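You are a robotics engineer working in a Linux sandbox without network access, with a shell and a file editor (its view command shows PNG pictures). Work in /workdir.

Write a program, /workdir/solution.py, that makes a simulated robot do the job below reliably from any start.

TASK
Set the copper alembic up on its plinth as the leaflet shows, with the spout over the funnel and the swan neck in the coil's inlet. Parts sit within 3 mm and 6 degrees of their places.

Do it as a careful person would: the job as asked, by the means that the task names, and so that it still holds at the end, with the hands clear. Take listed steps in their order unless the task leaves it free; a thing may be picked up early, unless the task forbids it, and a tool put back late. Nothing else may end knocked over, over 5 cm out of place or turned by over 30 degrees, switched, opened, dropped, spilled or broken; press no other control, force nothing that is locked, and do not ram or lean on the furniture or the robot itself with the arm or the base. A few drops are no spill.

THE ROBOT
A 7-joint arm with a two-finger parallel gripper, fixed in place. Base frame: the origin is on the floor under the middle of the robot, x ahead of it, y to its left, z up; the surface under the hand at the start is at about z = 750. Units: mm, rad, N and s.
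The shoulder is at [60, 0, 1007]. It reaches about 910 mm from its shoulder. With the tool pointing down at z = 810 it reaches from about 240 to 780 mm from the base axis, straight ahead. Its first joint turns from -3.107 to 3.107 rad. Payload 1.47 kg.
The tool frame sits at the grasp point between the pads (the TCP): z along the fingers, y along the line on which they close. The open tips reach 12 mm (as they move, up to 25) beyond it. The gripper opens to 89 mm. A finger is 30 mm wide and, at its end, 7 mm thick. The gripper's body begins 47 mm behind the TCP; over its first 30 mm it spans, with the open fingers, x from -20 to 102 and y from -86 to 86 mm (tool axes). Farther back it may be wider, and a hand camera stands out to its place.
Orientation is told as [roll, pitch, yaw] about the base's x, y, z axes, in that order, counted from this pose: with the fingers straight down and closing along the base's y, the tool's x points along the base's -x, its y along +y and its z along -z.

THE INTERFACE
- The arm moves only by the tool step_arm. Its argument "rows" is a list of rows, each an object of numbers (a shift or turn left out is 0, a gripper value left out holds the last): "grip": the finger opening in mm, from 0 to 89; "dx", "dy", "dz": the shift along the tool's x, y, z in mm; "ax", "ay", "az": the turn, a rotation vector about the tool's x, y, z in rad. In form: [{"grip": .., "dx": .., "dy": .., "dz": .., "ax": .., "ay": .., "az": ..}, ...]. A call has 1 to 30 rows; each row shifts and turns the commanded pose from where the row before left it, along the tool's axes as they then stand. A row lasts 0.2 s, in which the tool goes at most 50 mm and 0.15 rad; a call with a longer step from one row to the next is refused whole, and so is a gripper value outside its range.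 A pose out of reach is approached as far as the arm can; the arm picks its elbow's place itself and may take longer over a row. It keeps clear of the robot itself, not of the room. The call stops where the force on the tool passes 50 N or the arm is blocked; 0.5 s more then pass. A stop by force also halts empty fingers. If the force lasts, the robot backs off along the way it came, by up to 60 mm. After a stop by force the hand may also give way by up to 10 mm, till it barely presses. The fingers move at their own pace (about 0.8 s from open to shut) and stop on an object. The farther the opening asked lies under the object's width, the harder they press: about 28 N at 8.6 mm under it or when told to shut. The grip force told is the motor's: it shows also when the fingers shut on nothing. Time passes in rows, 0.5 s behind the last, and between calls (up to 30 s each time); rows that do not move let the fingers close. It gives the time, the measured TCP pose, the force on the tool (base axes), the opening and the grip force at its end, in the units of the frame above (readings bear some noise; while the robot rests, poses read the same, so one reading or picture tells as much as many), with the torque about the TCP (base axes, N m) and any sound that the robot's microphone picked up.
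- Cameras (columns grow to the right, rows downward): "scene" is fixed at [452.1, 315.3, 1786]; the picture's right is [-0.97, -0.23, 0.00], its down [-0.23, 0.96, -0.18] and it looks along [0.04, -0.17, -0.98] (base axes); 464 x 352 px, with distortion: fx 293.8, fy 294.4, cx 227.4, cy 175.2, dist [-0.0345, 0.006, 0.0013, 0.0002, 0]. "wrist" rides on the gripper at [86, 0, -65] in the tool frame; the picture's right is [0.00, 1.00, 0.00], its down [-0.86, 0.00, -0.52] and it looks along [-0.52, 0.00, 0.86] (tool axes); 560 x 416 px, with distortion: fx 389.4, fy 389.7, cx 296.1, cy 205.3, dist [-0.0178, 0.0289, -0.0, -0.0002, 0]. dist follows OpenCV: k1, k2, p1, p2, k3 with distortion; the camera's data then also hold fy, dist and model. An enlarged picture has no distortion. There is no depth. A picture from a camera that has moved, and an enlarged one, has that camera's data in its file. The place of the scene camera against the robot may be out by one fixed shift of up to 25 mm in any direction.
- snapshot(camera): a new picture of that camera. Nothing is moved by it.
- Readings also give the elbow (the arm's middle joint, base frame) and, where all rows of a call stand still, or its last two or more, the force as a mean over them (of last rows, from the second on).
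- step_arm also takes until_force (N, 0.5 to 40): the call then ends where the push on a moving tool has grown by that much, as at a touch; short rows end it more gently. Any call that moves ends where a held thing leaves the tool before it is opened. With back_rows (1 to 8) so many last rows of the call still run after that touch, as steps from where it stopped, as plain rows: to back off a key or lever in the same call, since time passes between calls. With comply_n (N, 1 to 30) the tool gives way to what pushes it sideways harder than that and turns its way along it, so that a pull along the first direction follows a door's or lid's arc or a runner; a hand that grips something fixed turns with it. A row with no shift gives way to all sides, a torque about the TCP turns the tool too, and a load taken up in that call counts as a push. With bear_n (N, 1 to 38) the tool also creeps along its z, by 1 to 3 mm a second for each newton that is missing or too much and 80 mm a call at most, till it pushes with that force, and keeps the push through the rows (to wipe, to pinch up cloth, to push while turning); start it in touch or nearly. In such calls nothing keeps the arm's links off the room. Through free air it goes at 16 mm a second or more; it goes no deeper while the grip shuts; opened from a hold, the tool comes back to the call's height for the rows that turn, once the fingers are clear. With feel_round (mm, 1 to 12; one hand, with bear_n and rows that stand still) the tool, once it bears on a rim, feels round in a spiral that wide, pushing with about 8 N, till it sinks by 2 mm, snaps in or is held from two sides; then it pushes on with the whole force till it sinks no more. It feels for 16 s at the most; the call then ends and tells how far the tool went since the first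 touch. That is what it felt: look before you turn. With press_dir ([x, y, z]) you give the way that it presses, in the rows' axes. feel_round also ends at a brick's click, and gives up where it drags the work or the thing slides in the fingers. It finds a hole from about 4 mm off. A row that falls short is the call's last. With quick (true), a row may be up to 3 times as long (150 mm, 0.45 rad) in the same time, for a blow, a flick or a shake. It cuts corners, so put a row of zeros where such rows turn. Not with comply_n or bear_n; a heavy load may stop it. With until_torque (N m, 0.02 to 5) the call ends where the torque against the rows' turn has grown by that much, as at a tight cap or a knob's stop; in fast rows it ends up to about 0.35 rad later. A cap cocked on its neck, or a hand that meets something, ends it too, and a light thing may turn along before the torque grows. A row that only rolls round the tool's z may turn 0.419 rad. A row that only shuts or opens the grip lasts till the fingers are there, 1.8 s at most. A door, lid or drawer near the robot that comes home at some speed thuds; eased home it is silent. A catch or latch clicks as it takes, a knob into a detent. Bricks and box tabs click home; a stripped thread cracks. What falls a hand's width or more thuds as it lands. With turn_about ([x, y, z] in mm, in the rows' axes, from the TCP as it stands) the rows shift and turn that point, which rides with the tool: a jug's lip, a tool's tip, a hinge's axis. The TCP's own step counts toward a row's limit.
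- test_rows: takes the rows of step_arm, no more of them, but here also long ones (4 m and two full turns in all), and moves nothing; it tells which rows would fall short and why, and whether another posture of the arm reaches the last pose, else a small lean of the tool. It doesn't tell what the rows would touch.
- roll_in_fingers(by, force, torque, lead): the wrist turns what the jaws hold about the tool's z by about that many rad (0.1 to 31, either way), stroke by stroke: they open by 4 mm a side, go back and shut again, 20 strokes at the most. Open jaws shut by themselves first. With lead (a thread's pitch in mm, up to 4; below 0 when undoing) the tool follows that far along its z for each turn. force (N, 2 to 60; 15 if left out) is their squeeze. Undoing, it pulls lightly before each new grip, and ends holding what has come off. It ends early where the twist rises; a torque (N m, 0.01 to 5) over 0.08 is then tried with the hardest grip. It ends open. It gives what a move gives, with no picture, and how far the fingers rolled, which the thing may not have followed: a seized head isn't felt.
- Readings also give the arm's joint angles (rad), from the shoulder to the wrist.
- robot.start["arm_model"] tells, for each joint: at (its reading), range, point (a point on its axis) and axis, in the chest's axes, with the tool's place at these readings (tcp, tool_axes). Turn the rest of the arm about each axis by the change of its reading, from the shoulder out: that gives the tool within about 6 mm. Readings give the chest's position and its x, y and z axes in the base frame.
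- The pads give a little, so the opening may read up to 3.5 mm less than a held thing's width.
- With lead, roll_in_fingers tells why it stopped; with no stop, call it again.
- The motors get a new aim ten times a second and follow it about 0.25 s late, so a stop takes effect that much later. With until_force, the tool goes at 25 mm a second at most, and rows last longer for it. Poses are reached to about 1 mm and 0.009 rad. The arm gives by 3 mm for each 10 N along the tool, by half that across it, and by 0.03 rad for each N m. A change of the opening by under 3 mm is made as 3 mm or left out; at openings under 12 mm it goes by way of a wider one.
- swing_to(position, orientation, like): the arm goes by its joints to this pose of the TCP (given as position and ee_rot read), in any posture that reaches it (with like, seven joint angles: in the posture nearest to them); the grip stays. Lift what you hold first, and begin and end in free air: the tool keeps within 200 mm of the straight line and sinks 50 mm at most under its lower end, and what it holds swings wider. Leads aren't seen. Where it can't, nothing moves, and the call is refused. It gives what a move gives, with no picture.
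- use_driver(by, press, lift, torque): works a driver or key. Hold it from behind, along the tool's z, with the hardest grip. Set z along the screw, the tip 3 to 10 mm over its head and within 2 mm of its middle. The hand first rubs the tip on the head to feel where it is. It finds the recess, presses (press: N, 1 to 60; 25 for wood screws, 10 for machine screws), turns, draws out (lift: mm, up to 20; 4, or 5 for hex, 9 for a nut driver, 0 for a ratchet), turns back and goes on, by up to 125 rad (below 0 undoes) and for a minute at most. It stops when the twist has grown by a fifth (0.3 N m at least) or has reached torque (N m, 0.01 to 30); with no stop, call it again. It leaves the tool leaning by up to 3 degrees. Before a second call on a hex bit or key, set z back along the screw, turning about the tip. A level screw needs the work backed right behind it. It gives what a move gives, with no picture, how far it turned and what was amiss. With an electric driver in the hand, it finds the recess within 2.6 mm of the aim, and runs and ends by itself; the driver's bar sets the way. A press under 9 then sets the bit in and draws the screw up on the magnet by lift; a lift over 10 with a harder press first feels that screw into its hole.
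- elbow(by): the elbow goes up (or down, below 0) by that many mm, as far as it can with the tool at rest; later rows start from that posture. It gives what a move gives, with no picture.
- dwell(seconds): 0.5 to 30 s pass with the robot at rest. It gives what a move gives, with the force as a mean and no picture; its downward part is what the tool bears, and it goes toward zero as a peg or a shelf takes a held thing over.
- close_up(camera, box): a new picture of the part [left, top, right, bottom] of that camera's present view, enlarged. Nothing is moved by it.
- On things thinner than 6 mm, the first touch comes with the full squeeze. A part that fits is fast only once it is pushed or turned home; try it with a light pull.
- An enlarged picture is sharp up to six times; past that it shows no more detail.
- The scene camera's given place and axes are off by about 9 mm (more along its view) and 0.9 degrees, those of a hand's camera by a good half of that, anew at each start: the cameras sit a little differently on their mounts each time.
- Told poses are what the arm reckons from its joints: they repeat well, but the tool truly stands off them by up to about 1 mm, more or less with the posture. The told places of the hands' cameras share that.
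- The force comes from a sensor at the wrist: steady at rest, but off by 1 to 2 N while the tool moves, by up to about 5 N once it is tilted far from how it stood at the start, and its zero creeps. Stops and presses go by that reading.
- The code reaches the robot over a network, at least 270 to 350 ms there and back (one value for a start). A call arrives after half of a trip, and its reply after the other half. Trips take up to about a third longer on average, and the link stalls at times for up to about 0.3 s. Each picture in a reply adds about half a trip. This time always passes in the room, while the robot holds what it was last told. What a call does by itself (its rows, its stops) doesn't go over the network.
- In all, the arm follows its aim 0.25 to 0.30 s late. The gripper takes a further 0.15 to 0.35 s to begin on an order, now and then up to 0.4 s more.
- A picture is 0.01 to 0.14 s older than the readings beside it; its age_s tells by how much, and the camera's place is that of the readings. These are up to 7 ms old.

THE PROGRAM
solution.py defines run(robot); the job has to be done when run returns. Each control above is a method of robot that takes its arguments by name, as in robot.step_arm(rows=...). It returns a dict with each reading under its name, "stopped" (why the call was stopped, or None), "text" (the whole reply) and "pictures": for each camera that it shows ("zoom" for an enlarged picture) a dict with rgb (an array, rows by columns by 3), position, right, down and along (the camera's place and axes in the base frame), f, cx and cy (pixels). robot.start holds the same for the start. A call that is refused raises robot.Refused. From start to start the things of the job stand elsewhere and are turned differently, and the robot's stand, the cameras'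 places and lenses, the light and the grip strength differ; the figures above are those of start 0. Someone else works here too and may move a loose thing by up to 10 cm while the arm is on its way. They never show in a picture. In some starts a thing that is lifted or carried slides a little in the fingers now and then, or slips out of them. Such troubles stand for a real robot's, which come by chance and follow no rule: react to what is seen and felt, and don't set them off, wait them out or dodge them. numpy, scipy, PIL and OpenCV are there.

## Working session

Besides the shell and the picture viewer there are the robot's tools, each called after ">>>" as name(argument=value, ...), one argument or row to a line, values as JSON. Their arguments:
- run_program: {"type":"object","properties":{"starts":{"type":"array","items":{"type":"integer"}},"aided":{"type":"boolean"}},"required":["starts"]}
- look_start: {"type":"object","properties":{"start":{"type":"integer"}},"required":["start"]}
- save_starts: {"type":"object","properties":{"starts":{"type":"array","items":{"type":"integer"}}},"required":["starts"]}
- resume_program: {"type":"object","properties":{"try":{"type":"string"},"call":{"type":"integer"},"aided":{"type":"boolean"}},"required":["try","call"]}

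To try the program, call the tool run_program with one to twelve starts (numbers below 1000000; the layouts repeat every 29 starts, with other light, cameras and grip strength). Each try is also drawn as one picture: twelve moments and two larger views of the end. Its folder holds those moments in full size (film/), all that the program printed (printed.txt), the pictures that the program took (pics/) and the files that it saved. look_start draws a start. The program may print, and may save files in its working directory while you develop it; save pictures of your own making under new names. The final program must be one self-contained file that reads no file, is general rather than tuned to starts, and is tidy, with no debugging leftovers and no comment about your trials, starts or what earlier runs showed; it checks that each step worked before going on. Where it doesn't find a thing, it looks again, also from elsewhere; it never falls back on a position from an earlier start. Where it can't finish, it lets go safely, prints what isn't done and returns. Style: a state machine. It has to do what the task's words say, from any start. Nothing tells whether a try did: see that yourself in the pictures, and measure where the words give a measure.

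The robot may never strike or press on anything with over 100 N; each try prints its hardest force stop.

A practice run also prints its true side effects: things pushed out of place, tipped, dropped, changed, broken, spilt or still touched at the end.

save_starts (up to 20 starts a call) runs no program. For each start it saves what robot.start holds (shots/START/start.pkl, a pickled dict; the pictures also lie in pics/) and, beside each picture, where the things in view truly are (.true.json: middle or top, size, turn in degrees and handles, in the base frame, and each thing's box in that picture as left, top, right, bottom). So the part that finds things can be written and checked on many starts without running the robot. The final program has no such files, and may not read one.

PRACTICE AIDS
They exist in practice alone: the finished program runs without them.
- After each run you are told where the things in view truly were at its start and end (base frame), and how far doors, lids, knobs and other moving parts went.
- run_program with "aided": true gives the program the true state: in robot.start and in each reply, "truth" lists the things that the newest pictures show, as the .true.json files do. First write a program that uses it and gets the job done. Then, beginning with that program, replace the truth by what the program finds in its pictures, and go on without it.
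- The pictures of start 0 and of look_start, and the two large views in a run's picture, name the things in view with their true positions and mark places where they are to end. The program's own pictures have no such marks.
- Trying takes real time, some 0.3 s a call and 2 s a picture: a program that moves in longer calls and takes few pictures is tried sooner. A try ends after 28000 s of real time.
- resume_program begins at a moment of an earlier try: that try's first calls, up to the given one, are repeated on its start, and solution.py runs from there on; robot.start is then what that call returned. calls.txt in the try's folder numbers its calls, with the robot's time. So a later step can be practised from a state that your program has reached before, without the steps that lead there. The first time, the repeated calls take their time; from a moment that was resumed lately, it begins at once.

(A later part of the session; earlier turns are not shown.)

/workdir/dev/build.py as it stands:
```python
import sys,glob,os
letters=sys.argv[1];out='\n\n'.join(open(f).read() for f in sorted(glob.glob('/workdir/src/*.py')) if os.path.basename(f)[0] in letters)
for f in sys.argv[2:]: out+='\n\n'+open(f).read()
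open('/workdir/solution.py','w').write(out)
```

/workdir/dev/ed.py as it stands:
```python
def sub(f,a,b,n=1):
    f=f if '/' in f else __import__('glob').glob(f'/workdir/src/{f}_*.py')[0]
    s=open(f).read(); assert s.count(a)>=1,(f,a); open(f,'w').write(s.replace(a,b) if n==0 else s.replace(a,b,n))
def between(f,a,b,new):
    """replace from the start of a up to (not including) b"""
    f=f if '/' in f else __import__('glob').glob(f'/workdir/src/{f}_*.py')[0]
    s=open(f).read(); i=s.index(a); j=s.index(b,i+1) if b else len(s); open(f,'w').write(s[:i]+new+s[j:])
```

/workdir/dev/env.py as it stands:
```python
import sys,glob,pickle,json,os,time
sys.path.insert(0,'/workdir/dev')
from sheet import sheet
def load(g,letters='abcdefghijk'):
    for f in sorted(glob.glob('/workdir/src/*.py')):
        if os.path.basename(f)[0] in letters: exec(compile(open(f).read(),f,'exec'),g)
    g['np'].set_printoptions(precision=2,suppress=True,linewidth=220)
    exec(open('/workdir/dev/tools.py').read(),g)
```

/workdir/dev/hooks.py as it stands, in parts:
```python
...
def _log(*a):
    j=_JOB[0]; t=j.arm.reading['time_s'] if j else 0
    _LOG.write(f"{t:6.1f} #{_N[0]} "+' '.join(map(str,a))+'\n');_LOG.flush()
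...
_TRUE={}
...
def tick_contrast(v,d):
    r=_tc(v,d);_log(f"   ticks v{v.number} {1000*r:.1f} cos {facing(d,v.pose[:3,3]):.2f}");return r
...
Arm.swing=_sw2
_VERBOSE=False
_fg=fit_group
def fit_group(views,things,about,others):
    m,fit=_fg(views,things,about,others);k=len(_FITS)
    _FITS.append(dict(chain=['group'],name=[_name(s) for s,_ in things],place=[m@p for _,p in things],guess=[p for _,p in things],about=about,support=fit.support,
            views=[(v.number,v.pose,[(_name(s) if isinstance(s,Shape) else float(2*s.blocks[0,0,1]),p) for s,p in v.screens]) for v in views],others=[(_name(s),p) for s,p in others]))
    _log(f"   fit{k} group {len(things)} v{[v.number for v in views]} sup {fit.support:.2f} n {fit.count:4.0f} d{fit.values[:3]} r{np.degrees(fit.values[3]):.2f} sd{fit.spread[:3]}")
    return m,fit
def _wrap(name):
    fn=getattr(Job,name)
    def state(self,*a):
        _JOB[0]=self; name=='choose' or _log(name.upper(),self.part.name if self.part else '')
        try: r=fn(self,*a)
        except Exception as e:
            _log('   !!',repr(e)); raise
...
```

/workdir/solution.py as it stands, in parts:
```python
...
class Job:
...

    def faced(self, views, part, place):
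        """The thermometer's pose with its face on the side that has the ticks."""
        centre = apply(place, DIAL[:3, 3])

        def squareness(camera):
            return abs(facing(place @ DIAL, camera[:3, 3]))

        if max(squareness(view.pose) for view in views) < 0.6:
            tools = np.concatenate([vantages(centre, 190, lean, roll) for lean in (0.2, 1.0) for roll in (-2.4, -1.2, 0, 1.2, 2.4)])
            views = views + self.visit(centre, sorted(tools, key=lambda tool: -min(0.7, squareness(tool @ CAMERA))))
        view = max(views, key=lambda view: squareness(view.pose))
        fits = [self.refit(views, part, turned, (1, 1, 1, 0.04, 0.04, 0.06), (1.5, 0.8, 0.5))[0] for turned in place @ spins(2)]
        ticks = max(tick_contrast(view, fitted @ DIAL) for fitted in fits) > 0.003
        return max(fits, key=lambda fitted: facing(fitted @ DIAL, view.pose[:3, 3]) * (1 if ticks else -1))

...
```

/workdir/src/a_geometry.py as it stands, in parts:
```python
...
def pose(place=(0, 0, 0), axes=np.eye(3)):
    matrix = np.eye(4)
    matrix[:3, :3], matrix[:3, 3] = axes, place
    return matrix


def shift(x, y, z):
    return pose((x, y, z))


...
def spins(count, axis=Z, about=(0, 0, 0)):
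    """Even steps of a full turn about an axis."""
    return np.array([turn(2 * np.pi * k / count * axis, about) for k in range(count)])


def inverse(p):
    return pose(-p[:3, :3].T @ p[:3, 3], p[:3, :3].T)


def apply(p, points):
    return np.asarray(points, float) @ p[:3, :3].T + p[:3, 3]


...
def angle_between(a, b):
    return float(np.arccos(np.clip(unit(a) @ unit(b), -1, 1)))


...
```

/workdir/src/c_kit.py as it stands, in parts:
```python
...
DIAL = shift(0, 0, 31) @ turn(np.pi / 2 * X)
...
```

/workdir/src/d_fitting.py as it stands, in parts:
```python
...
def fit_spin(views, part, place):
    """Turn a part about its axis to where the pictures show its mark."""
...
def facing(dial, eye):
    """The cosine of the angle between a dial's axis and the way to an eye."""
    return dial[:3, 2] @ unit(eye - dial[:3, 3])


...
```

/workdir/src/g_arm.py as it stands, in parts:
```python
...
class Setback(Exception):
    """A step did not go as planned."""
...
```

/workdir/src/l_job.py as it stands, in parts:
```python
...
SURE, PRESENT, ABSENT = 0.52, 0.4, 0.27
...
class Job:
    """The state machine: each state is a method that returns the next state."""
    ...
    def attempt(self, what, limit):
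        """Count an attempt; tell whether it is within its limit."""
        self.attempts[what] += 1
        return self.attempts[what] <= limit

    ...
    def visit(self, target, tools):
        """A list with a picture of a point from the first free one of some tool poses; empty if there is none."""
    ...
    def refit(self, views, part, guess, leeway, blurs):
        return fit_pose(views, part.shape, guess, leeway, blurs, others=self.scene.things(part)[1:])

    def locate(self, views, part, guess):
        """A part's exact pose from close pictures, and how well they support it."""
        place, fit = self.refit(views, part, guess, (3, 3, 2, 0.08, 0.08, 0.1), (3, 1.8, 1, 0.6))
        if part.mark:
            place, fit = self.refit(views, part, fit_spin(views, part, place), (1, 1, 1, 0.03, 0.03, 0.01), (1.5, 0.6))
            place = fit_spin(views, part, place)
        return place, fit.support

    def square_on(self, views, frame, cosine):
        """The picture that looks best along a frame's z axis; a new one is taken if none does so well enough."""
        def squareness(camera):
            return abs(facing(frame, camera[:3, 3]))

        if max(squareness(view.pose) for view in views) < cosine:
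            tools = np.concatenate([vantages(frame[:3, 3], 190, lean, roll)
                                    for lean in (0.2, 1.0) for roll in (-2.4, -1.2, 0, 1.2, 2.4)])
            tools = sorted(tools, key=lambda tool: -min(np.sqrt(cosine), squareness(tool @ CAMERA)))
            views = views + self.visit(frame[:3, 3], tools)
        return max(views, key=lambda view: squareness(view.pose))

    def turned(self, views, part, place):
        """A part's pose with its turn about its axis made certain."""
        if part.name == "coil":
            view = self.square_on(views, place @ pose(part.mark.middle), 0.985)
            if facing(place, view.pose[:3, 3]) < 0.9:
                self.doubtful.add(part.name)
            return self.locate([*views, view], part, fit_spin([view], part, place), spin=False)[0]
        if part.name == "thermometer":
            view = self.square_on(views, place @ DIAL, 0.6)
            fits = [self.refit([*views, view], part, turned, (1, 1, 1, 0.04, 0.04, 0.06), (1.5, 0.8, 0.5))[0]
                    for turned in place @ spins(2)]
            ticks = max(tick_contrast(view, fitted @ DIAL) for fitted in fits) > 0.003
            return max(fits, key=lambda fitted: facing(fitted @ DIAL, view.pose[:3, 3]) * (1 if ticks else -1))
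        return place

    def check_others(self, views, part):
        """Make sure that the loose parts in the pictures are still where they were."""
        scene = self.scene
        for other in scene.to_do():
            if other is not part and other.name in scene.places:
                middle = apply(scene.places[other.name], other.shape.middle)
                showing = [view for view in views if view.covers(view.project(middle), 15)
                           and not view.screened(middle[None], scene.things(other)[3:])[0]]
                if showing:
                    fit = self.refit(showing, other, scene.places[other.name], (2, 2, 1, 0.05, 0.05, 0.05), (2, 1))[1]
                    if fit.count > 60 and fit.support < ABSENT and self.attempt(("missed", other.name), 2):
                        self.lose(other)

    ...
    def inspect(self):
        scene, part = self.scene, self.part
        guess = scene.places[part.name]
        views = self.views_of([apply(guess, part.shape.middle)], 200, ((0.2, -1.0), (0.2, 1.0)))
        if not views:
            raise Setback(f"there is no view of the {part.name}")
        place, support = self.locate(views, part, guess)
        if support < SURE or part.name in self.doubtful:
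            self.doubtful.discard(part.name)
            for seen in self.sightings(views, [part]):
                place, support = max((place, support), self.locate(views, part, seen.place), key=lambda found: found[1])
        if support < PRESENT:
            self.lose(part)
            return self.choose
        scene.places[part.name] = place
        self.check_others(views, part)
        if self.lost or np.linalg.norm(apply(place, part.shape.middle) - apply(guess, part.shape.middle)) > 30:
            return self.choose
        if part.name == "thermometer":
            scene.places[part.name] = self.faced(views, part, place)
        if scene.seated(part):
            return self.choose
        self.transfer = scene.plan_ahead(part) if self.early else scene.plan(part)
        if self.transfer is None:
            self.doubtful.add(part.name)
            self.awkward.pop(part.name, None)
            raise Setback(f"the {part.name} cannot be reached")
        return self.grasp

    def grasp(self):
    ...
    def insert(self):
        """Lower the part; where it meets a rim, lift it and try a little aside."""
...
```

```bash
cd /workdir && python - <<'E'
import sys; sys.path.insert(0,'dev')
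from ed import *
between('l','    def turned(self','    def check_others','''    def faced(self, views, part, place):
        """The thermometer's pose with its face on the side that has the ticks."""
        view = self.square_on(views, place @ DIAL, 0.6)
        fits = [self.refit(views, part, turned, (1, 1, 1, 0.04, 0.04, 0.06), (1.5, 0.8, 0.5))[0] for turned in place @ spins(2)]
        ticks = max(tick_contrast(view, fitted @ DIAL) for fitted in fits) > 0.003
        return max(fits, key=lambda fitted: facing(fitted @ DIAL, view.pose[:3, 3]) * (1 if ticks else -1))

''')
sub('l','''            views = views + self.visit(frame[:3, 3], tools)
''','''            views += self.visit(frame[:3, 3], tools)
''')
sub('l','''"""The picture that looks best along a frame's z axis; a new one is taken if none does so well enough."""''','''"""The picture that looks best along a frame's z axis; a new one is added if none does so well enough."""''')
sub('l','''        if part.mark:
            place, fit = self.refit(views, part, fit_spin(views, part, place), (1, 1, 1, 0.03, 0.03, 0.01), (1.5, 0.6))
            place = fit_spin(views, part, place)
''','''        if part.mark and fit.support > ABSENT:
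            marked = [self.square_on(views, place @ shift(0, 0, 46), 0.985)] if part.name == "coil" else views
            place, fit = self.refit(views, part, fit_spin(marked, part, place), (1, 1, 1, 0.03, 0.03, 0.01), (1.5, 0.6))
            place = fit_spin(marked, part, place)
''')
sub('l','''            self.awkward.pop(part.name, None)
            raise Setback(f"the {part.name} cannot be reached")''','''            self.awkward.pop(part.name, None)
            if not self.attempt(("reached", part.name), 3):
                return self.give_up
            raise Setback(f"the {part.name} cannot be reached")''')
s=open('dev/hooks.py').read()
s=s.replace('''_VERBOSE=False
''','''_VERBOSE=False
_lal=Job.look_at_load; _INH=[None]
def _lal2(self,leeway):
    try: return _lal(self,leeway)
    finally:
        n=self.part.name
        if n in _TRUE and self.grasped is not None:
            c,y,t=_TRUE[n][:3];pl=self.arm.aim@self.grasped;loc=apply(inverse(self.arm.aim),c)
            e=apply(inverse(self.arm.aim),apply(pl,self.part.shape.middle))-loc;mt=np.degrees(angle_between(pl[:3,2],Z))
            if _INH[0] and _INH[0][0] is self.transfer.source and np.linalg.norm(loc-_INH[0][1])>2: _log(f"   SLID {n} in tool frame {loc-_INH[0][1]} down={-self.arm.aim[2,:3]} gap {self.arm.gap} truth{c} t{t}")
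            _INH[0]=(self.transfer.source,loc)
            if np.linalg.norm(e)>2.2 or abs(mt-t)>2: _log(f"   LOADERR {n} e(tool){e} tilt mine {mt:.1f} true {t}")
Job.look_at_load=_lal2
''')
open('dev/hooks.py','w').write(s)
open('dev/sum.sh','w').write('''#!/bin/sh
# sh dev/sum.sh RUNNO
for d in /workdir/runs/$1_start*; do echo "== $(basename $d)"; grep "MOVED\\|SOUND\\|PRINT\\|SLID\\|LOADERR\\|FINAL\\|STOP\\|Error" $d/log.txt | grep -v "alembic is set" | cut -c1-${2:-190} | head -${3:-14}; done
''')
E
python dev/build.py abcdefghijkl dev/hooks.py
```

```text
(no output)
```

>>> run_program(
  starts=[1,2,6,12,26,23],
  aided=true,
)

```text
start 1: the program ran to its end; ended at 755 s after 404 calls; force stops 0; side effects: none; picture: runs/018_start1/film.png
truly, at the start (base frame, mm): spirit burner middle [651.0, 127.0, 779.0], turned 150.0 degrees; stove ring middle [400.0, 283.0, 785.0], turned -166.0 degrees; copper boiler middle [518.0, 346.0, 792.0], turned 168.0 degrees; copper column middle [636.0, 278.0, 783.0], turned -128.0 degrees; petal sieve middle [420.0, -58.0, 786.0], turned 6.0 degrees; onion helmet middle [488.0, 211.0, 789.0], turned 105.0 degrees; cooler pedestal middle [461.0, -136.0, 802.0], turned -87.0 degrees; receiver phial middle [525.0, -247.0, 785.0], turned -67.0 degrees; phial funnel middle [379.0, -336.0, 776.0], turned 61.0 degrees; cooling bucket middle [473.0, -388.0, 786.0], turned 3.0 degrees; cooling coil middle [322.0, -181.0, 792.0], turned 20.0 degrees; swan neck pipe middle [629.0, -248.0, 801.0], turned -90.0 degrees; dial thermometer middle [677.0, -320.0, 772.0], turned 77.0 degrees; alembic kit board middle [506.0, 0.0, 783.0], turned -90.0 degrees; walnut plinth middle [554.0, 0.0, 769.0], turned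 -90.0 degrees
truly, at the end (base frame, mm): stove ring middle [553.0, 91.0, 799.0], turned 150.0 degrees; copper boiler middle [553.0, 91.0, 853.0], turned 151.0 degrees; copper column middle [553.0, 91.0, 903.0], turned -143.0 degrees; onion helmet middle [553.0, 91.0, 949.0], turned -150.0 degrees; cooler pedestal middle [553.0, -50.0, 816.0], turned -72.0 degrees; receiver phial middle [553.0, -108.0, 799.0], turned -96.0 degrees; phial funnel middle [554.0, -108.0, 830.0], turned 47.0 degrees; cooling bucket middle [554.0, -67.0, 885.0], turned -90.0 degrees; cooling coil middle [554.0, -49.0, 899.0], turned -96.0 degrees; swan neck pipe middle [553.0, 23.0, 965.0], turned -90.0 degrees; dial thermometer middle [552.0, 91.0, 1012.0], turned -89.0 degrees; walnut plinth middle [554.0, 0.0, 769.0], turned -90.0 degrees; alembic kit board middle [506.0, 0.0, 783.0], turned -90.0 degrees
The thermometer is not where it was.
The alembic is set up.

start 2: the program ran to its end; ended at 1124 s after 593 calls; force stops 0; side effects: none; picture: runs/018_start2/film.png
truly, at the start (base frame, mm): spirit burner middle [525.0, 248.0, 776.0], turned 17.0 degrees; stove ring middle [562.0, 333.0, 785.0], turned -76.0 degrees; copper boiler middle [671.0, 445.0, 788.0], turned -129.0 degrees; copper column middle [698.0, 245.0, 783.0], turned -90.0 degrees; petal sieve middle [520.0, 40.0, 782.0], turned 1.0 degrees; onion helmet middle [847.0, 189.0, 789.0], turned -87.0 degrees; cooler pedestal middle [640.0, -252.0, 802.0], turned 112.0 degrees; receiver phial middle [519.0, -16.0, 776.0], turned -1.0 degrees; phial funnel middle [748.0, -317.0, 776.0], turned -123.0 degrees; cooling bucket middle [541.0, -287.0, 790.0], turned 162.0 degrees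; cooling coil middle [616.0, 150.0, 796.0], turned -26.0 degrees; swan neck pipe middle [829.0, -198.0, 801.0], turned -90.0 degrees; dial thermometer middle [710.0, -209.0, 765.0], turned 40.0 degrees
truly, at the end (base frame, mm): copper boiler middle [754.0, 141.0, 853.0], turned -143.0 degrees; copper column middle [754.0, 141.0, 903.0], turned -75.0 degrees; onion helmet middle [755.0, 141.0, 949.0], turned -102.0 degrees; cooler pedestal middle [754.0, 0.0, 816.0], turned 175.0 degrees; receiver phial middle [754.0, -57.0, 799.0], turned -121.0 degrees; phial funnel middle [754.0, -57.0, 830.0], turned -7.0 degrees; cooling bucket middle [756.0, -16.0, 885.0], turned -86.0 degrees; cooling coil middle [754.0, 0.0, 899.0], turned -99.0 degrees; swan neck pipe middle [754.0, 73.0, 965.0], turned -90.0 degrees; dial thermometer middle [754.0, 142.0, 1012.0], turned -90.0 degrees; walnut plinth middle [754.0, 50.0, 769.0], turned -90.0 degrees; alembic kit board middle [706.0, 50.0, 783.0], turned -90.0 degrees
The alembic is set up.

start 6: the program ran to its end; ended at 1294 s after 703 calls; force stops 0; side effects: none; picture: runs/018_start6/film.png
truly, at the start (base frame, mm): spirit burner middle [374.0, 83.0, 776.0], turned 74.0 degrees; stove ring middle [496.0, 245.0, 785.0], turned -94.0 degrees; copper boiler middle [702.0, 181.0, 792.0], turned 42.0 degrees; copper column middle [590.0, 150.0, 783.0], turned -176.0 degrees; petal sieve middle [590.0, 228.0, 786.0], turned -83.0 degrees; onion helmet middle [794.0, 79.0, 774.0], turned 55.0 degrees; cooler pedestal middle [590.0, -325.0, 802.0], turned -83.0 degrees; receiver phial middle [514.0, -196.0, 785.0], turned -169.0 degrees; phial funnel middle [449.0, 61.0, 776.0],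 turned 108.0 degrees; cooling bucket middle [486.0, -53.0, 790.0], turned 88.0 degrees; cooling coil middle [371.0, -235.0, 792.0], turned -48.0 degrees; swan neck pipe middle [679.0, -298.0, 801.0], turned -90.0 degrees; dial thermometer middle [395.0, -130.0, 765.0], turned 168.0 degrees; alembic kit board middle [556.0, -50.0, 783.0], turned -90.0 degrees; walnut plinth middle [604.0, -50.0, 769.0], turned -90.0 degrees
truly, at the end (base frame, mm): spirit burner middle [603.0, 40.0, 793.0], turned 44.0 degrees; stove ring middle [604.0, 41.0, 799.0], turned -90.0 degrees; copper boiler middle [604.0, 41.0, 853.0], turned 26.0 degrees; copper column middle [603.0, 40.0, 903.0], turned 139.0 degrees; onion helmet middle [604.0, 40.0, 949.0], turned -117.0 degrees; cooler pedestal middle [604.0, -99.0, 816.0], turned -68.0 degrees; receiver phial middle [604.0, -158.0, 799.0], turned 146.0 degrees; phial funnel middle [604.0, -158.0, 830.0], turned 16.0 degrees; cooling bucket middle [604.0, -116.0, 885.0], turned -89.0 degrees; cooling coil middle [602.0, -98.0, 899.0], turned -96.0 degrees; swan neck pipe middle [599.0, -12.0, 959.0], turned -90.0 degrees; dial thermometer middle [395.0, -130.0, 765.0], turned 168.0 degrees
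carry: no free way
carry: no free way
The swan neck is not where it was.
Not done: swan neck, thermometer

start 12: the program ran to its end; ended at 1094 s after 627 calls; force stops 0; side effects: none; picture: runs/018_start12/film.png
truly, at the start (base frame, mm): spirit burner middle [431.0, 50.0, 779.0], turned -94.0 degrees; stove ring middle [534.0, 392.0, 781.0], turned -89.0 degrees; copper boiler middle [563.0, 244.0, 792.0], turned 171.0 degrees; copper column middle [372.0, 283.0, 779.0], turned -96.0 degrees; petal sieve middle [760.0, 180.0, 777.0], turned 17.0 degrees; onion helmet middle [640.0, 368.0, 789.0], turned 81.0 degrees; cooler pedestal middle [578.0, -204.0, 802.0], turned -36.0 degrees; receiver phial middle [392.0, 119.0, 785.0], turned -46.0 degrees; phial funnel middle [367.0, -334.0, 760.0], turned -111.0 degrees; cooling bucket middle [476.0, -335.0, 790.0], turned -54.0 degrees; cooling coil middle [607.0, -322.0, 796.0], turned -88.0 degrees; swan neck pipe middle [679.0, -248.0, 801.0], turned -90.0 degrees; dial thermometer middle [505.0, -195.0, 765.0], turned -116.0 degrees
truly, at the end (base frame, mm): stove ring middle [603.0, 90.0, 799.0], turned -30.0 degrees; copper boiler middle [603.0, 90.0, 853.0], turned 155.0 degrees; copper column middle [603.0, 90.0, 903.0], turned -97.0 degrees; onion helmet middle [603.0, 90.0, 949.0], turned 96.0 degrees; cooler pedestal middle [604.0, -50.0, 816.0], turned -21.0 degrees; receiver phial middle [435.0, 205.0, 785.0], turned -32.0 degrees; phial funnel middle [367.0, -334.0, 760.0], turned -111.0 degrees; cooling bucket middle [476.0, -335.0, 790.0], turned -54.0 degrees; cooling coil middle [607.0, -322.0, 796.0], turned -88.0 degrees; swan neck pipe middle [679.0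, -248.0, 801.0], turned -90.0 degrees; dial thermometer middle [505.0, -195.0, 765.0], turned -116.0 degrees; alembic kit board middle [556.0, 0.0, 783.0], turned -90.0 degrees; walnut plinth middle [604.0, 0.0, 769.0], turned -90.0 degrees
carry: no free way
carry: no free way
carry: no free way
carry: no free way
carry: no free way
carry: no free way
carry: no free way
carry: no free way
carry: no free way
carry: no free way
carry: no free way
carry: no free way
carry: no free way
carry: no free way
carry: no free way
carry: no free way
carry: no free way
Not done: phial, funnel, bucket, coil, swan neck, thermometer

start 26: the program ran to its end; ended at 1199 s after 676 calls; force stops 0; side effects: none; picture: runs/018_start26/film.png
truly, at the start (base frame, mm): spirit burner middle [426.0, 20.0, 779.0], turned -20.0 degrees; stove ring middle [414.0, 222.0, 785.0], turned 60.0 degrees; copper boiler middle [584.0, 442.0, 792.0], turned 72.0 degrees; copper column middle [779.0, 391.0, 775.0], turned -82.0 degrees; petal sieve middle [372.0, -111.0, 782.0], turned 88.0 degrees; onion helmet middle [440.0, 129.0, 789.0], turned -41.0 degrees; cooler pedestal middle [537.0, -160.0, 802.0], turned 79.0 degrees; receiver phial middle [367.0, 382.0, 776.0], turned 172.0 degrees; phial funnel middle [690.0, -4.0, 776.0], turned 112.0 degrees; cooling bucket middle [417.0, -222.0, 790.0], turned -31.0 degrees; cooling coil middle [447.0, -129.0, 796.0], turned -105.0 degrees; swan neck pipe middle [679.0, -148.0, 801.0], turned -90.0 degrees; dial thermometer middle [534.0, -281.0, 760.0], turned 26.0 degrees; alembic kit board middle [556.0, 100.0, 783.0], turned -90.0 degrees; walnut plinth middle [603.0, 100.0, 769.0], turned -90.0 degrees
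truly, at the end (base frame, mm): copper boiler middle [604.0, 190.0, 853.0], turned 41.0 degrees; copper column middle [604.0, 189.0, 903.0], turned -152.0 degrees; onion helmet middle [604.0, 190.0, 949.0], turned -26.0 degrees; cooler pedestal middle [604.0, 50.0, 816.0], turned 94.0 degrees; receiver phial middle [433.0, 290.0, 785.0], turned -176.0 degrees; phial funnel middle [690.0, -4.0, 776.0], turned 112.0 degrees; cooling bucket middle [417.0, -222.0, 790.0], turned -31.0 degrees; cooling coil middle [447.0, -129.0, 796.0], turned -105.0 degrees; swan neck pipe middle [679.0, -148.0, 801.0], turned -90.0 degrees; dial thermometer middle [534.0, -281.0, 760.0], turned 26.0 degrees; alembic kit board middle [556.0, 100.0, 783.0], turned -90.0 degrees; walnut plinth middle [603.0, 100.0, 769.0], turned -90.0 degrees
grasp: things have changed round the burner
carry: no free way
carry: no free way
carry: no free way
carry: no free way
carry: no free way
carry: no free way
carry: no free way
carry: no free way
carry: no free way
carry: no free way
carry: no free way
carry: no free way
carry: no free way
carry: no free way
carry: no free way
carry: no free way
carry: no free way
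Not done: phial, funnel, bucket, coil, swan neck, thermometer

start 23: the program ran to its end; ended at 1162 s after 647 calls; force stops 0; side effects: none; picture: runs/018_start23/film.png
truly, at the start (base frame, mm): spirit burner middle [315.0, 334.0, 779.0], turned -130.0 degrees; stove ring middle [89.0, 404.0, 785.0], turned -146.0 degrees; copper boiler middle [168.0, 501.0, 792.0], turned -128.0 degrees; copper column middle [219.0, 598.0, 783.0], turned 42.0 degrees; petal sieve middle [246.0, 427.0, 786.0], turned -165.0 degrees; onion helmet middle [457.0, 527.0, 784.0], turned -134.0 degrees; cooler pedestal middle [636.0, 153.0, 802.0], turned -117.0 degrees; receiver phial middle [368.0, 245.0, 785.0], turned 104.0 degrees; phial funnel middle [337.0, 160.0, 776.0], turned -59.0 degrees; cooling bucket middle [671.0, -25.0, 783.0], turned -148.0 degrees; cooling coil middle [461.0, 59.0, 796.0], turned 18.0 degrees; swan neck pipe middle [690.0, 198.0, 801.0], turned -45.0 degrees; dial thermometer middle [721.0, 110.0, 765.0], turned -130.0 degrees; alembic kit board middle [429.0, 287.0, 783.0], turned -45.0 degrees; walnut plinth middle [462.0, 321.0, 769.0], turned -45.0 degrees
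truly, at the end (base frame, mm): copper boiler middle [398.0, 384.0, 853.0], turned -155.0 degrees; copper column middle [398.0, 384.0, 903.0], turned 13.0 degrees; onion helmet middle [398.0, 385.0, 949.0], turned -134.0 degrees; cooler pedestal middle [498.0, 285.0, 816.0], turned -103.0 degrees; receiver phial middle [239.0, 325.0, 785.0], turned 135.0 degrees; phial funnel middle [337.0, 160.0, 776.0], turned -59.0 degrees; cooling bucket middle [671.0, -25.0, 783.0], turned -148.0 degrees; cooling coil middle [461.0, 59.0, 796.0], turned 18.0 degrees; swan neck pipe middle [690.0, 198.0, 801.0], turned -45.0 degrees; dial thermometer middle [721.0, 110.0, 765.0], turned -130.0 degrees; alembic kit board middle [429.0, 287.0, 783.0], turned -45.0 degrees; walnut plinth middle [462.0, 321.0, 769.0], turned -45.0 degrees
carry: the arm stopped: stopped in row 6: the held thing left the tool; the commanded pose is now the measured one
The stove ring is not where it was.
carry: no free way
carry: no free way
carry: no free way
carry: no free way
carry: no free way
carry: no free way
carry: no free way
carry: no free way
carry: no free way
carry: no free way
carry: no free way
carry: no free way
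carry: no free way
carry: no free way
carry: no free way
carry: no free way
carry: no free way
Not done: phial, funnel, bucket, coil, swan neck, thermometer
```

```bash
cd /workdir; sh dev/sum.sh 018 200 40 | grep -v "no free way"
```

```text
== 018_start1
 506.9 #279    PRINT The thermometer is not where it was.
 754.6 #404 FINAL burn 0.5 stov 1.4/0 boil 1.5 colu 1.4 siev 2.1 helm 1.7 pede 1.0 phia 1.0 funn 0.0 buck 1.1/0 coil 1.0/-6 swan 1.8/0 ther 2.7/1
== 018_start12
1093.2 #627    PRINT Not done: phial, funnel, bucket, coil, swan neck, thermometer
1093.2 #627 FINAL burn 1.1 stov 1.0/0 boil 1.1 colu 1.0 siev 0.5 helm 1.4 pede 0.1 phia 356.0 funn 334.9 t66 buck 312.7/36 coil 290.9/2 swan 325.9/0 ther 390.9/-26 t90
== 018_start2
 676.5 #348    LOADERR coil e(tool)[-3.18 -1.94 -1.23] tilt mine 6.0 true 0
 679.5 #350    LOADERR coil e(tool)[-3.63 -1.02 -0.73] tilt mine 0.3 true 6
 683.6 #352    LOADERR coil e(tool)[-3.4  -1.39 -0.63] tilt mine 0.4 true 6
 690.1 #355    LOADERR coil e(tool)[-3.92 -1.02 -0.85] tilt mine 0.2 true 6
 693.5 #357    LOADERR coil e(tool)[-3.67 -1.41 -1.17] tilt mine 0.3 true 6
 703.4 #363    LOADERR coil e(tool)[-3.5  -1.44 -0.98] tilt mine 0.4 true 6
 706.1 #365    LOADERR coil e(tool)[-3.39 -1.2  -0.44] tilt mine 0.4 true 6
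 716.4 #371    LOADERR coil e(tool)[-3.43 -1.46 -0.14] tilt mine 0.3 true 6
 719.7 #373    LOADERR coil e(tool)[-3.96 -1.28 -0.92] tilt mine 0.3 true 6
 726.4 #376    LOADERR coil e(tool)[-3.34 -0.8  -0.38] tilt mine 0.1 true 6
 729.8 #378    LOADERR coil e(tool)[-3.98 -1.28 -1.08] tilt mine 0.1 true 6
 740.3 #384    LOADERR coil e(tool)[-3.17 -1.4  -0.27] tilt mine 0.2 true 6
 743.8 #386    LOADERR coil e(tool)[-3.31 -1.8  -0.76] tilt mine 0.2 true 6
 754.0 #392    LOADERR coil e(tool)[-3.56 -1.74 -0.37] tilt mine 0.4 true 6
 756.5 #394    LOADERR coil e(tool)[-4.16 -1.41 -0.96] tilt mine 0.4 true 6
 764.6 #398    LOADERR coil e(tool)[-3.49 -1.54 -0.45] tilt mine 0.1 true 6
 768.0 #400    LOADERR coil e(tool)[-3.67 -1.69 -0.28] tilt mine 0.1 true 6
 774.9 #403    LOADERR coil e(tool)[-3.85 -1.61 -1.13] tilt mine 0.1 true 6
 778.3 #405    LOADERR coil e(tool)[-3.22 -1.37 -0.68] tilt mine 0.1 true 6
 787.1 #410    LOADERR coil e(tool)[-4.17 -1.38  0.02] tilt mine 0.4 true 6
 790.5 #412    LOADERR coil e(tool)[-4.42 -0.9  -0.44] tilt mine 0.3 true 6
 800.9 #418    LOADERR coil e(tool)[-4.22 -0.78 -0.64] tilt mine 0.4 true 6
 803.2 #420    LOADERR coil e(tool)[-3.43 -1.02 -0.4 ] tilt mine 0.4 true 6
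 810.8 #424    LOADERR coil e(tool)[-3.91 -0.52  0.01] tilt mine 0.4 true 5
 814.0 #426    LOADERR coil e(tool)[-4.07 -0.91 -0.28] tilt mine 0.4 true 5
 824.2 #432    LOADERR coil e(tool)[-3.22 -1.41 -1.03] tilt mine 0.1 true 6
 827.6 #434    LOADERR coil e(tool)[-4.14 -0.69 -0.22] tilt mine 0.1 true 6
 854.1 #445    LOADERR coil e(tool)[-2.14 -1.29 -0.3 ] tilt mine 0.4 true 4
1123.6 #593 FINAL burn 0.5 stov 1.0/0 boil 1.1 colu 1.0 siev 1.1 helm 1.7 pede 0.1 phia 1.0 funn 1.0 buck 2.0/4 coil 0.0/-9 swan 1.5/0 ther 2.5/0
== 018_start23
 149.2 #70    STOP time_s: 149.2
 149.2 #70    PRINT carry: the arm stopped: stopped in row 6: the held thing left the tool; the commanded pose is now the measured one
 149.2 #70    PRINT The stove ring is not where it was.
1160.8 #647    PRINT Not done: phial, funnel, bucket, coil, swan neck, thermometer
1160.8 #647 FINAL burn 0.9 stov 0.7/0 boil 0.9 colu 0.7 siev 0.7 helm 1.1 pede 0.9 phia 310.3 funn 225.0 buck 355.5/-103 t5 coil 251.6/63 swan 325.9/0 ther 491.2/-85 t90
== 018_start26
  88.2 #38    MOVED burner [426.  20. 779.] y-20.0 t0 -> [469.  68. 779.] y-34.0 t0 (last seen 83) tcp[425.3  19.7 836.1]
  88.2 #38    PRINT grasp: things have changed round the burner
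1198.3 #676    PRINT Not done: phial, funnel, bucket, coil, swan neck, thermometer
1198.3 #676 FINAL burn 1.1 stov 1.0/0 boil 1.1 colu 1.4 siev 1.5 helm 1.4 pede 1.0 phia 343.4 funn 102.5 buck 330.4/59 coil 258.8/-15 swan 326.1/0 ther 539.3/116 t99
== 018_start6
 336.4 #157    LOADERR sieve e(tool)[-0.02  0.19 -3.31] tilt mine 6.5 true 0
 340.4 #159    LOADERR sieve e(tool)[ 2.5  -0.33 -3.16] tilt mine 4.5 true 0
 752.4 #374    LOADERR bucket e(tool)[-1.54  1.52  0.51] tilt mine 0.3 true 1
 832.1 #407    LOADERR coil e(tool)[-0.98 -0.42  1.94] tilt mine 2.1 true 0
 899.5 #444    MOVED coil [ 603. -100.  899.] y-96.0 t0 -> [603. -97. 899.] y-96.0 t1 (last seen 886) tcp[ 604.3  -25.1 1017.3]
 899.5 #444    LOADERR swan neck e(tool)[-11.57   0.55 -11.87] tilt mine 12.5 true 3
 902.7 #446    LOADERR swan neck e(tool)[-11.93   0.84 -11.83] tilt mine 13.0 true 3
 906.7 #449    LOADERR swan neck e(tool)[-11.4    0.2  -11.53] tilt mine 0.3 true 16
 909.9 #451    LOADERR swan neck e(tool)[-11.39   0.49 -11.91] tilt mine 0.2 true 15
 918.8 #457    MOVED bucket [ 603. -116.  885.] y-90.0 t0 -> [ 603. -112.  886.] y-90.0 t2 (last seen 910) tcp[ 602.4  -24.1 1015.4]
 918.8 #457    MOVED coil [602. -98. 899.] y-96.0 t0 -> [602. -93. 899.] y-96.0 t2 (last seen 910) tcp[ 602.4  -24.1 1015.4]
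 918.8 #457    LOADERR swan neck e(tool)[-11.66   1.09 -11.54] tilt mine 0.1 true 15
 921.1 #459    MOVED bucket [ 603. -112.  886.] y-90.0 t2 -> [ 603. -116.  885.] y-90.0 t0 (last seen 919) tcp[ 602.   -24.1 1024.4]
 921.1 #459    MOVED coil [602. -93. 899.] y-96.0 t2 -> [602. -98. 899.] y-96.0 t0 (last seen 919) tcp[ 602.   -24.1 1024.4]
 921.1 #459    LOADERR swan neck e(tool)[-11.77   0.75 -11.96] tilt mine 0.1 true 15
 928.6 #464    MOVED bucket [ 603. -116.  885.] y-90.0 t0 -> [ 603. -112.  886.] y-90.0 t2 (last seen 921) tcp[ 602.7  -23.2 1015.3]
 928.6 #464    MOVED coil [602. -98. 899.] y-96.0 t0 -> [602. -93. 899.] y-97.0 t2 (last seen 921) tcp[ 602.7  -23.2 1015.3]
 928.6 #464    LOADERR swan neck e(tool)[-11.38   0.46 -11.35] tilt mine 0.3 true 15
 931.1 #466    MOVED bucket [ 603. -112.  886.] y-90.0 t2 -> [ 603. -116.  885.] y-90.0 t0 (last seen 929) tcp[ 602.6  -23.5 1025.2]
 931.1 #466    MOVED coil [602. -93. 899.] y-97.0 t2 -> [602. -98. 899.] y-97.0 t0 (last seen 929) tcp[ 602.6  -23.5 1025.2]
 931.1 #466    LOADERR swan neck e(tool)[-11.72   0.59 -11.75] tilt mine 0.4 true 16
 940.0 #472    MOVED bucket [ 603. -116.  885.] y-90.0 t0 -> [ 603. -112.  886.] y-90.0 t2 (last seen 931) tcp[ 602.4  -23.1 1015.1]
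 940.0 #472    MOVED coil [602. -98. 899.] y-97.0 t0 -> [602. -93. 899.] y-96.0 t2 (last seen 931) tcp[ 602.4  -23.1 1015.1]
 940.0 #472    LOADERR swan neck e(tool)[-12.02   0.74 -11.55] tilt mine 0.3 true 15
 942.4 #474    MOVED bucket [ 603. -112.  886.] y-90.0 t2 -> [ 603. -115.  885.] y-90.0 t0 (last seen 940) tcp[ 602.   -23.  1024.5]
 942.4 #474    MOVED coil [602. -93. 899.] y-96.0 t2 -> [602. -97. 899.] y-96.0 t0 (last seen 940) tcp[ 602.   -23.  1024.5]
 942.4 #474    LOADERR swan neck e(tool)[-11.47   0.48 -11.96] tilt mine 0.3 true 15
 950.9 #480    MOVED bucket [ 603. -115.  885.] y-90.0 t0 -> [ 603. -111.  886.] y-89.0 t2 (last seen 942) tcp[ 601.3  -21.7 1021.3]
 950.9 #480    MOVED coil [602. -97. 899.] y-96.0 t0 -> [602. -93. 899.] y-96.0 t2 (last seen 942) tcp[ 601.3  -21.7 1021.3]
 950.9 #480    LOADERR swan neck e(tool)[-11.36   0.12 -11.63] tilt mine 0.2 true 15
 953.8 #482    MOVED bucket [ 603. -111.  886.] y-89.0 t2 -> [ 603. -115.  885.] y-89.0 t0 (last seen 951) tcp[ 601.3  -21.7 1025.6]
 953.8 #482    MOVED coil [602. -93. 899.] y-96.0 t2 -> [602. -97. 899.] y-96.0 t0 (last seen 951) tcp[ 601.3  -21.7 1025.6]
 953.8 #482    LOADERR swan neck e(tool)[-11.12   0.1  -12.08] tilt mine 0.2 true 15
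 960.8 #486    MOVED bucket [ 603. -115.  885.] y-89.0 t0 -> [ 603. -111.  886.] y-89.0 t2 (last seen 954) tcp[ 599.8  -23.4 1015.2]
 960.8 #486    MOVED coil [602. -97. 899.] y-96.0 t0 -> [602. -93. 899.] y-96.0 t2 (last seen 954) tcp[ 599.8  -23.4 1015.2]
 960.8 #486    LOADERR swan neck e(tool)[-10.89   0.52 -11.88] tilt mine 0.1 true 15
 963.9 #488    MOVED bucket [ 603. -111.  886.] y-89.0 t2 -> [ 603. -115.  885.] y-89.0 t0 (last seen 961) tcp[ 599.8  -23.6 1023.5]
 963.9 #488    MOVED coil [602. -93. 899.] y-96.0 t2 -> [602. -97. 899.] y-96.0 t0 (last seen 961) tcp[ 599.8  -23.6 1023.5]
```

```bash
cd /workdir && grep -n -B12 -A14 -m1 "no free way" runs/018_start12/log.txt | cut -c1-200
```

```text
203- 402.0 #219    fit92 locate          phial       v[71, 72] sup 0.75 n  702 d[-0.21  0.49  0.19] r[ 0.64  0.   -0.  ]
204- 402.0 #219    found [71, 72] [('phial', 0.6, array([391.59, 119.4 , 782.06]), 'truth[392. 119. 785.] y-46.0 t0 err[-0.4   0.46 -0.07] myyaw-90 mytilt0')]
205- 402.0 #219    fit93 locate          phial       v[71, 72] sup 0.75 n  702 d[ 0.01 -0.02  0.04] r[-0.02 -0.1   0.  ]
206- 402.0 #219    plan cost 3.8 w32 lean 10>10 src[391.6  119.42 758.97] tilt 0 dst[ 603.11 -107.75  772.52] tcp[-0.83  3.11 42.27]
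207- 402.0 #219    seen truth[392. 119. 785.] y-46.0 t0 err[-0.39  0.44 -0.03] myyaw-90 mytilt0
208- 402.0 #219 GRASP phial
209- 409.1 #222    fit94 grasp           phial       v[73] sup 0.78 n  373 d[-0.08 -0.08 -0.01] r[-0.09 -0.09 -0.  ]
210- 411.0 #223    feel touched=False left[ 0.06  0.52 -0.08] df[-0.1  0.1 -0.1] 
211- 413.5 #224    feel touched=False left[-0.63  0.77 -0.53] df[0.  0.1 0.1] 
212- 415.4 #225    grip 0 gap 32.0 force 27.2 f[ 0.   0.5 -0.1] dz 0.2 q[ 0.36  0.05 -0.02  2.5   0.02  0.77  0.07]
213- 417.5 #227    fit95 look_at_load    phial       v[74] sup 0.76 n  273 d[-0.11 -1.33 -0.03] r[0.15 0.22 0.15]
214- 417.5 #227 CARRY phial
215: 417.5 #227    !! NoWay('no free way')
216- 417.5 #227    PRINT carry: no free way
217- 417.5 #227 RECOVER phial
218- 417.5 #228    fit96 look_at_load    phial       v[75] sup 0.76 n  276 d[-0.08 -0.07  0.06] r[-0.09  0.14  0.03]
219- 417.5 #228    fit97 look_at_load    phial       v[75] sup 0.77 n  277 d[ 0.2  -0.02 -0.16] r[ 0.05 -0.41 -0.01]
220- 417.5 #228 CARRY phial
221- 417.5 #228    !! NoWay('no free way')
222- 417.5 #228    PRINT carry: no free way
223- 417.5 #228 RECOVER phial
224- 417.5 #229    fit98 look_at_load    phial       v[76] sup 0.76 n  276 d[-0.  0. -0.] r[ 0.   -0.02 -0.  ]
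225- 417.5 #229    fit99 look_at_load    phial       v[76] sup 0.76 n  276 d[ 0.19  0.01 -0.17] r[ 0.02 -0.29 -0.  ]
226- 417.5 #229 CARRY phial
227- 427.6 #230 INSERT phial
228- 427.6 #231    fit100 look_at_load    phial       v[77] sup 0.75 n  276 d[ 0.03 -0.01 -0.02] r[ 0.   -0.08  0.  ]
229- 430.3 #233    fit101 look_at_load    phial       v[78] sup 0.70 n  276 d[-0.02 -0.04  0.03] r[ 0.02  0.03 -0.  ]
```

```bash
cd /workdir && grep -n -B7 -A1 -m1 "LOADERR coil" runs/018_start2/log.txt | cut -c1-170; grep -n -B7 -A6 -m1 "LOADERR sieve" runs/018_start6/log.txt | cut -c1-170;  grep -n -B14 -m1 "LOADERR swan" runs/018_start6/log.txt | cut -c1-170; grep -n -B4 -A12 -m1 "STOP" runs/018_start23/log.txt | cut -c1-200
```

```text
319- 668.9 #344    grip 0 gap 14.8 force 27.6 f[ 0.6  0.8 -0.2] dz 0.3 q[ 0.13  0.44  0.04  1.86  0.45  0.8  -1.59]
320- 671.0 #346    fit144 look_at_load    coil        v[107] sup 0.47 n  441 d[-0.15 -0.13 -0.82] r[ 0.14 -0.07 -0.15]
321- 671.0 #346    fit145 look_at_load    coil        v[107] sup 0.40 n  266 d[-0.37 -0.28  0.14] r[-0.4   0.34 -0.19]
322- 671.0 #346 CARRY coil
323- 676.5 #347 INSERT coil
324- 676.5 #348    fit146 look_at_load    coil        v[108] sup 0.40 n  435 d[-0.24  0.03  0.02] r[0.08 0.13 0.12]
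325- 676.5 #348    fit147 look_at_load    coil        v[108] sup 0.46 n  336 d[-0.19  0.32 -0.09] r[0.73 0.62 0.23]
326: 676.5 #348    LOADERR coil e(tool)[-3.18 -1.94 -1.23] tilt mine 6.0 true 0
327- 676.5 #348 CARRY coil
141- 321.6 #151    fit67 apparent_target column      v[51, 52] sup 0.54 n  873 d[-0.    0.   -0.02] r[ 0.05  0.07 -0.  ]
142- 327.1 #153    feel touched=False left[-0.13 -0.31  0.3 ] df[0.  0.1 0. ] 
143- 330.4 #154    feel touched=False left[-0.16  0.08  0.49] df[ 0.   0.  -0.3] 
144- 333.7 #155    feel touched=False left[-0.59  0.37 -0.51] df[-0.1  0.   0.1] 
145- 336.4 #156    feel touched=True left[ 0.08 -0.64  4.28] df[ 0.1 -0.1  0.6] 
146- 336.4 #157    fit68 look_at_load    sieve       v[53] sup 0.54 n  122 d[-0.01  0.01  0.03] r[ 0.02 -0.09 -0.  ]
147- 336.4 #157    fit69 look_at_load    sieve       v[53] sup 0.61 n   94 d[-0.39  0.08  0.16] r[0.19 1.03 0.05]
148: 336.4 #157    LOADERR sieve e(tool)[-0.02  0.19 -3.31] tilt mine 6.5 true 0
149- 340.4 #159    fit70 look_at_load    sieve       v[54] sup 0.55 n  223 d[ 0.93 -0.05  0.55] r[ 0.02  2.   -0.  ]
150- 340.4 #159    LOADERR sieve e(tool)[ 2.5  -0.33 -3.16] tilt mine 4.5 true 0
151- 342.6 #160 CARRY sieve
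152- 344.5 #161 INSERT sieve
153- 344.5 #162    fit71 look_at_load    sieve       v[55] sup 0.50 n  227 d[-0.02 -0.01  0.79] r[0.08 0.18 0.  ]
154- 344.5 #162    fit72 look_at_load    sieve       v[55] sup 0.67 n  235 d[-1.04  0.03  0.75] r[0.07 0.69 0.01]
455- 875.3 #428    fit217 apparent_target helmet      v[135, 136] sup 0.39 n  118 d[-0.17  0.34 -0.04] r[ 0.02  0.   -0.  ]
456- 875.3 #428    fit218 apparent_target coil        v[135, 136] sup 0.35 n  478 d[-0.05  0.03 -0.01] r[ 0.01  0.01 -0.  ]
457- 884.0 #433    feel touched=True left[ 0.09 -0.81  4.65] df[0.  0.2 1.4] 
458- 884.0 #434    fit219 look_at_load    swan neck   v[137] sup 0.60 n  188 d[-0.02  0.08 -0.02] r[-0.02  0.01 -0.09]
459- 886.2 #436    fit220 look_at_load    swan neck   v[138] sup 0.60 n  189 d[0.01 0.09 0.01] r[-0.01 -0.02 -0.08]
460- 886.2 #436    fit221 group 12 v[135, 138] sup 0.46 n 2514 d[-0.02 -0.05  0.15] r0.01 sd[0.14 0.23 0.31]
461- 886.2 #436    fit222 apparent_target helmet      v[135, 138] sup 0.38 n  118 d[-0.09  0.18 -0.03] r[ 0.01 -0.01  0.  ]
462- 886.2 #436    fit223 apparent_target coil        v[135, 138] sup 0.34 n  468 d[-0.13  0.08 -0.01] r[0.01 0.02 0.  ]
463- 895.2 #441    feel touched=False left[ 0.75 -0.52  0.31] df[0.3 0.1 0.1] 
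464- 897.0 #442    feel touched=True left[0.25 0.18 8.51] df[-0.4 -0.5  1. ] 
465- 899.5 #443    feel touched=False left[ 1.05 -0.52  3.41] df[-0.6 -0.2  3.9] 
466- 899.5 #444    MOVED coil [ 603. -100.  899.] y-96.0 t0 -> [603. -97. 899.] y-96.0 t1 (last seen 886) tcp[ 604.3  -25.1 1017.3]
467- 899.5 #444    fit224 look_at_load    swan neck   v[139] sup 0.50 n  196 d[-0.77 -0.01 -0.37] r[-0.01  0.94 -0.03]
468- 899.5 #444    fit225 look_at_load    swan neck   v[139] sup 0.60 n  170 d[ 0.27 -0.09 -0.77] r[-0.08  0.13  0.18]
469: 899.5 #444    LOADERR swan neck e(tool)[-11.57   0.55 -11.87] tilt mine 12.5 true 3
43- 141.6 #66    feel touched=False left[ 0.37 -0.68 -0.48] df[ 0.1 -0.2  0.2] 
44- 143.8 #67    grip 0 gap 57.8 force 27.9 f[0.1 0.4 0.5] dz 0.5 q[1.45 0.15 0.04 2.3  0.02 0.86 0.1 ]
45- 146.1 #69    fit18 look_at_load    stove ring  v[26] sup 0.58 n 1041 d[-0.23  0.51 -0.19] r[ 0.19  0.02 -0.02]
46- 146.1 #69 CARRY stove ring
47: 149.2 #70    STOP time_s: 149.2
48-position: [231.4, 427.4, 917.3]
49-ee_rot: [-0.002, -0.176, -1.918]
50-ft_force: [0.0, -0.1, 0.6]
51-torque: [0.03, 0.0, 0.0]
52-finger_gap: 0.0
53-gripper_force: 23.1
54-joint angles: [1.257, 0.155, -0.068, 1.97, 0.007, 1.192, -0.04]
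55-elbow: [93.8, 91.1, 1288.0]
56-joints allow a turn about the tool's z of: [3.142, -2.967]
57-chest position: [-0.1, 0.1, 1007.0]
58-chest axes: [[1.0, 0.0, 0.0], [0.0, 1.0, 0.0],
59- 149.2 #70    !! Setback('the arm stopped: stopped in row 6: the held thing left the tool; the commanded pose is now the measured one')
```

```bash
cd /workdir && sed -n 60,75p runs/018_start23/log.txt | cut -c1-220; sed -n 440,457p runs/018_start6/log.txt | cut -c1-170; python - <<'E'
import subprocess
E
python dev/show.py 018_start2 2 1 f144 f146 && cp view/a.png view/b.png && python dev/show.py 018_start6 3 0.8 f68 f219 f223 && python - <<'E'
import cv2,numpy as np
a=cv2.imread('/workdir/view/a.png');b=cv2.imread('/workdir/view/b.png')
w=max(a.shape[1],b.shape[1]);p=lambda x:np.pad(x,((0,0),(0,w-x.shape[1]),(0,0)))
cv2.imwrite('/workdir/view/a.png',np.vstack([p(b),p(a)]))
E
```

```text
 149.2 #70    PRINT carry: the arm stopped: stopped in row 6: the held thing left the tool; the commanded pose is now the measured one
 149.2 #70 RECOVER stove ring
 149.2 #70    PRINT The stove ring is not where it was.
 151.9 #71    feel touched=False left[ 0.02  0.61 -0.05] df[-0.2  0.6 -0.3] 
 153.0 #72    feel touched=False left[-0.08  0.51 -0.35] df[-0.2  0.   0.1] 
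 153.0 #72 SEARCH stove ring
 157.4 #74    grip 89.0 gap 88.8 force 0.0 f[-0.1  1.  -0.2] dz -0.1 q[ 1.31 -0.87  0.02  2.87 -0.14  0.62  0.29]
 164.4 #81    found [27, 28, 29, 30] [('stove ring', 0.67, array([168.87, 425.99, 784.18]), 'truth[169. 426. 785.] y-156.0 t0 err[-0.16  0.01  0.09] myyaw-36 mytilt0')]
 164.4 #81 INSPECT stove ring
 174.3 #85    fit19 locate          stove ring  v[31, 32] sup 0.68 n 2151 d[-0.09  0.11  0.01] r[-0.08  0.18  0.  ]
 174.3 #85    fit20 locate          stove ring  v[31, 32] sup 0.67 n 2160 d[-0.   -0.    0.02] r[0.   0.01 0.02]
 174.3 #85    fit21 check_others    boiler      v[31, 32] sup 0.83 n 1133 d[ 0.03  0.27 -0.06] r[-0.19 -0.1   0.  ]
 174.3 #85    fit22 check_others    sieve       v[31, 32] sup 0.75 n  447 d[-0.23  0.18 -0.6 ] r[ 0.25 -0.13 -0.  ]
 174.3 #85    plan cost 3.5 w58 lean 10>10 src[168.71 426.09 759.27] tilt 0 dst[397.63 383.97 772.27] tcp[-0.55  2.05 58.05]
 174.3 #85    seen truth[169. 426. 785.] y-156.0 t0 err[-0.25  0.11  0.12] myyaw-36 mytilt0
 174.3 #85 GRASP stove ring
 850.4 #416 GRASP swan neck
 858.5 #419    fit208 grasp           swan neck   v[133] sup 0.76 n  267 d[ 0.12  0.2  -0.08] r[-0.12  0.04 -0.17]
 860.6 #420    feel touched=False left[ 0.44 -0.8   0.75] df[0.2 0.2 0. ] 
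 863.2 #421    feel touched=False left[ 0.18 -1.28 -0.26] df[ 0.  -0.2 -0.4] 
 865.0 #422    grip 0 gap 7.9 force 27.3 f[ 0.2 -0.6 -0.1] dz -0.2 q[-0.42  0.85  0.01  1.14 -0.12  1.11 -1.93]
 867.0 #424    fit209 look_at_load    swan neck   v[134] sup 0.77 n  183 d[-0.71  0.68 -0.  ] r[ 0.1  -0.2  -0.13]
 867.0 #424 CARRY swan neck
 871.6 #425 INSERT swan neck
 871.6 #426    fit210 look_at_load    swan neck   v[135] sup 0.63 n  184 d[ 0.06  0.25 -0.05] r[-0.05  0.07 -0.18]
 871.6 #426    fit211 look_at_load    swan neck   v[135] sup 0.62 n  195 d[ 0.17  0.32 -0.61] r[ 0.1   0.04 -0.23]
 871.6 #426    fit212 group 12 v[135] sup 0.46 n 1278 d[0.05 0.64 0.63] r-0.06 sd[0.17 0.3  0.38]
 871.6 #426    fit213 apparent_target helmet      v[135] sup 0.29 n   53 d[ 0.05  0.21 -0.02] r[ 0.01 -0.01  0.  ]
 871.6 #426    fit214 apparent_target coil        v[135] sup 0.36 n  279 d[-0.28  0.01  0.  ] r[ 0.    0.02 -0.  ]
 875.3 #428    fit215 look_at_load    swan neck   v[136] sup 0.64 n  186 d[-0.01  0.11 -0.  ] r[-0.02  0.01 -0.07]
 875.3 #428    fit216 group 12 v[135, 136] sup 0.46 n 2509 d[0.18 0.33 0.36] r-0.02 sd[0.14 0.23 0.3 ]
 875.3 #428    fit217 apparent_target helmet      v[135, 136] sup 0.39 n  118 d[-0.17  0.34 -0.04] r[ 0.02  0.   -0.  ]
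 875.3 #428    fit218 apparent_target coil        v[135, 136] sup 0.35 n  478 d[-0.05  0.03 -0.01] r[ 0.01  0.01 -0.  ]
 884.0 #433    feel touched=True left[ 0.09 -0.81  4.65] df[0.  0.2 1.4] 
```

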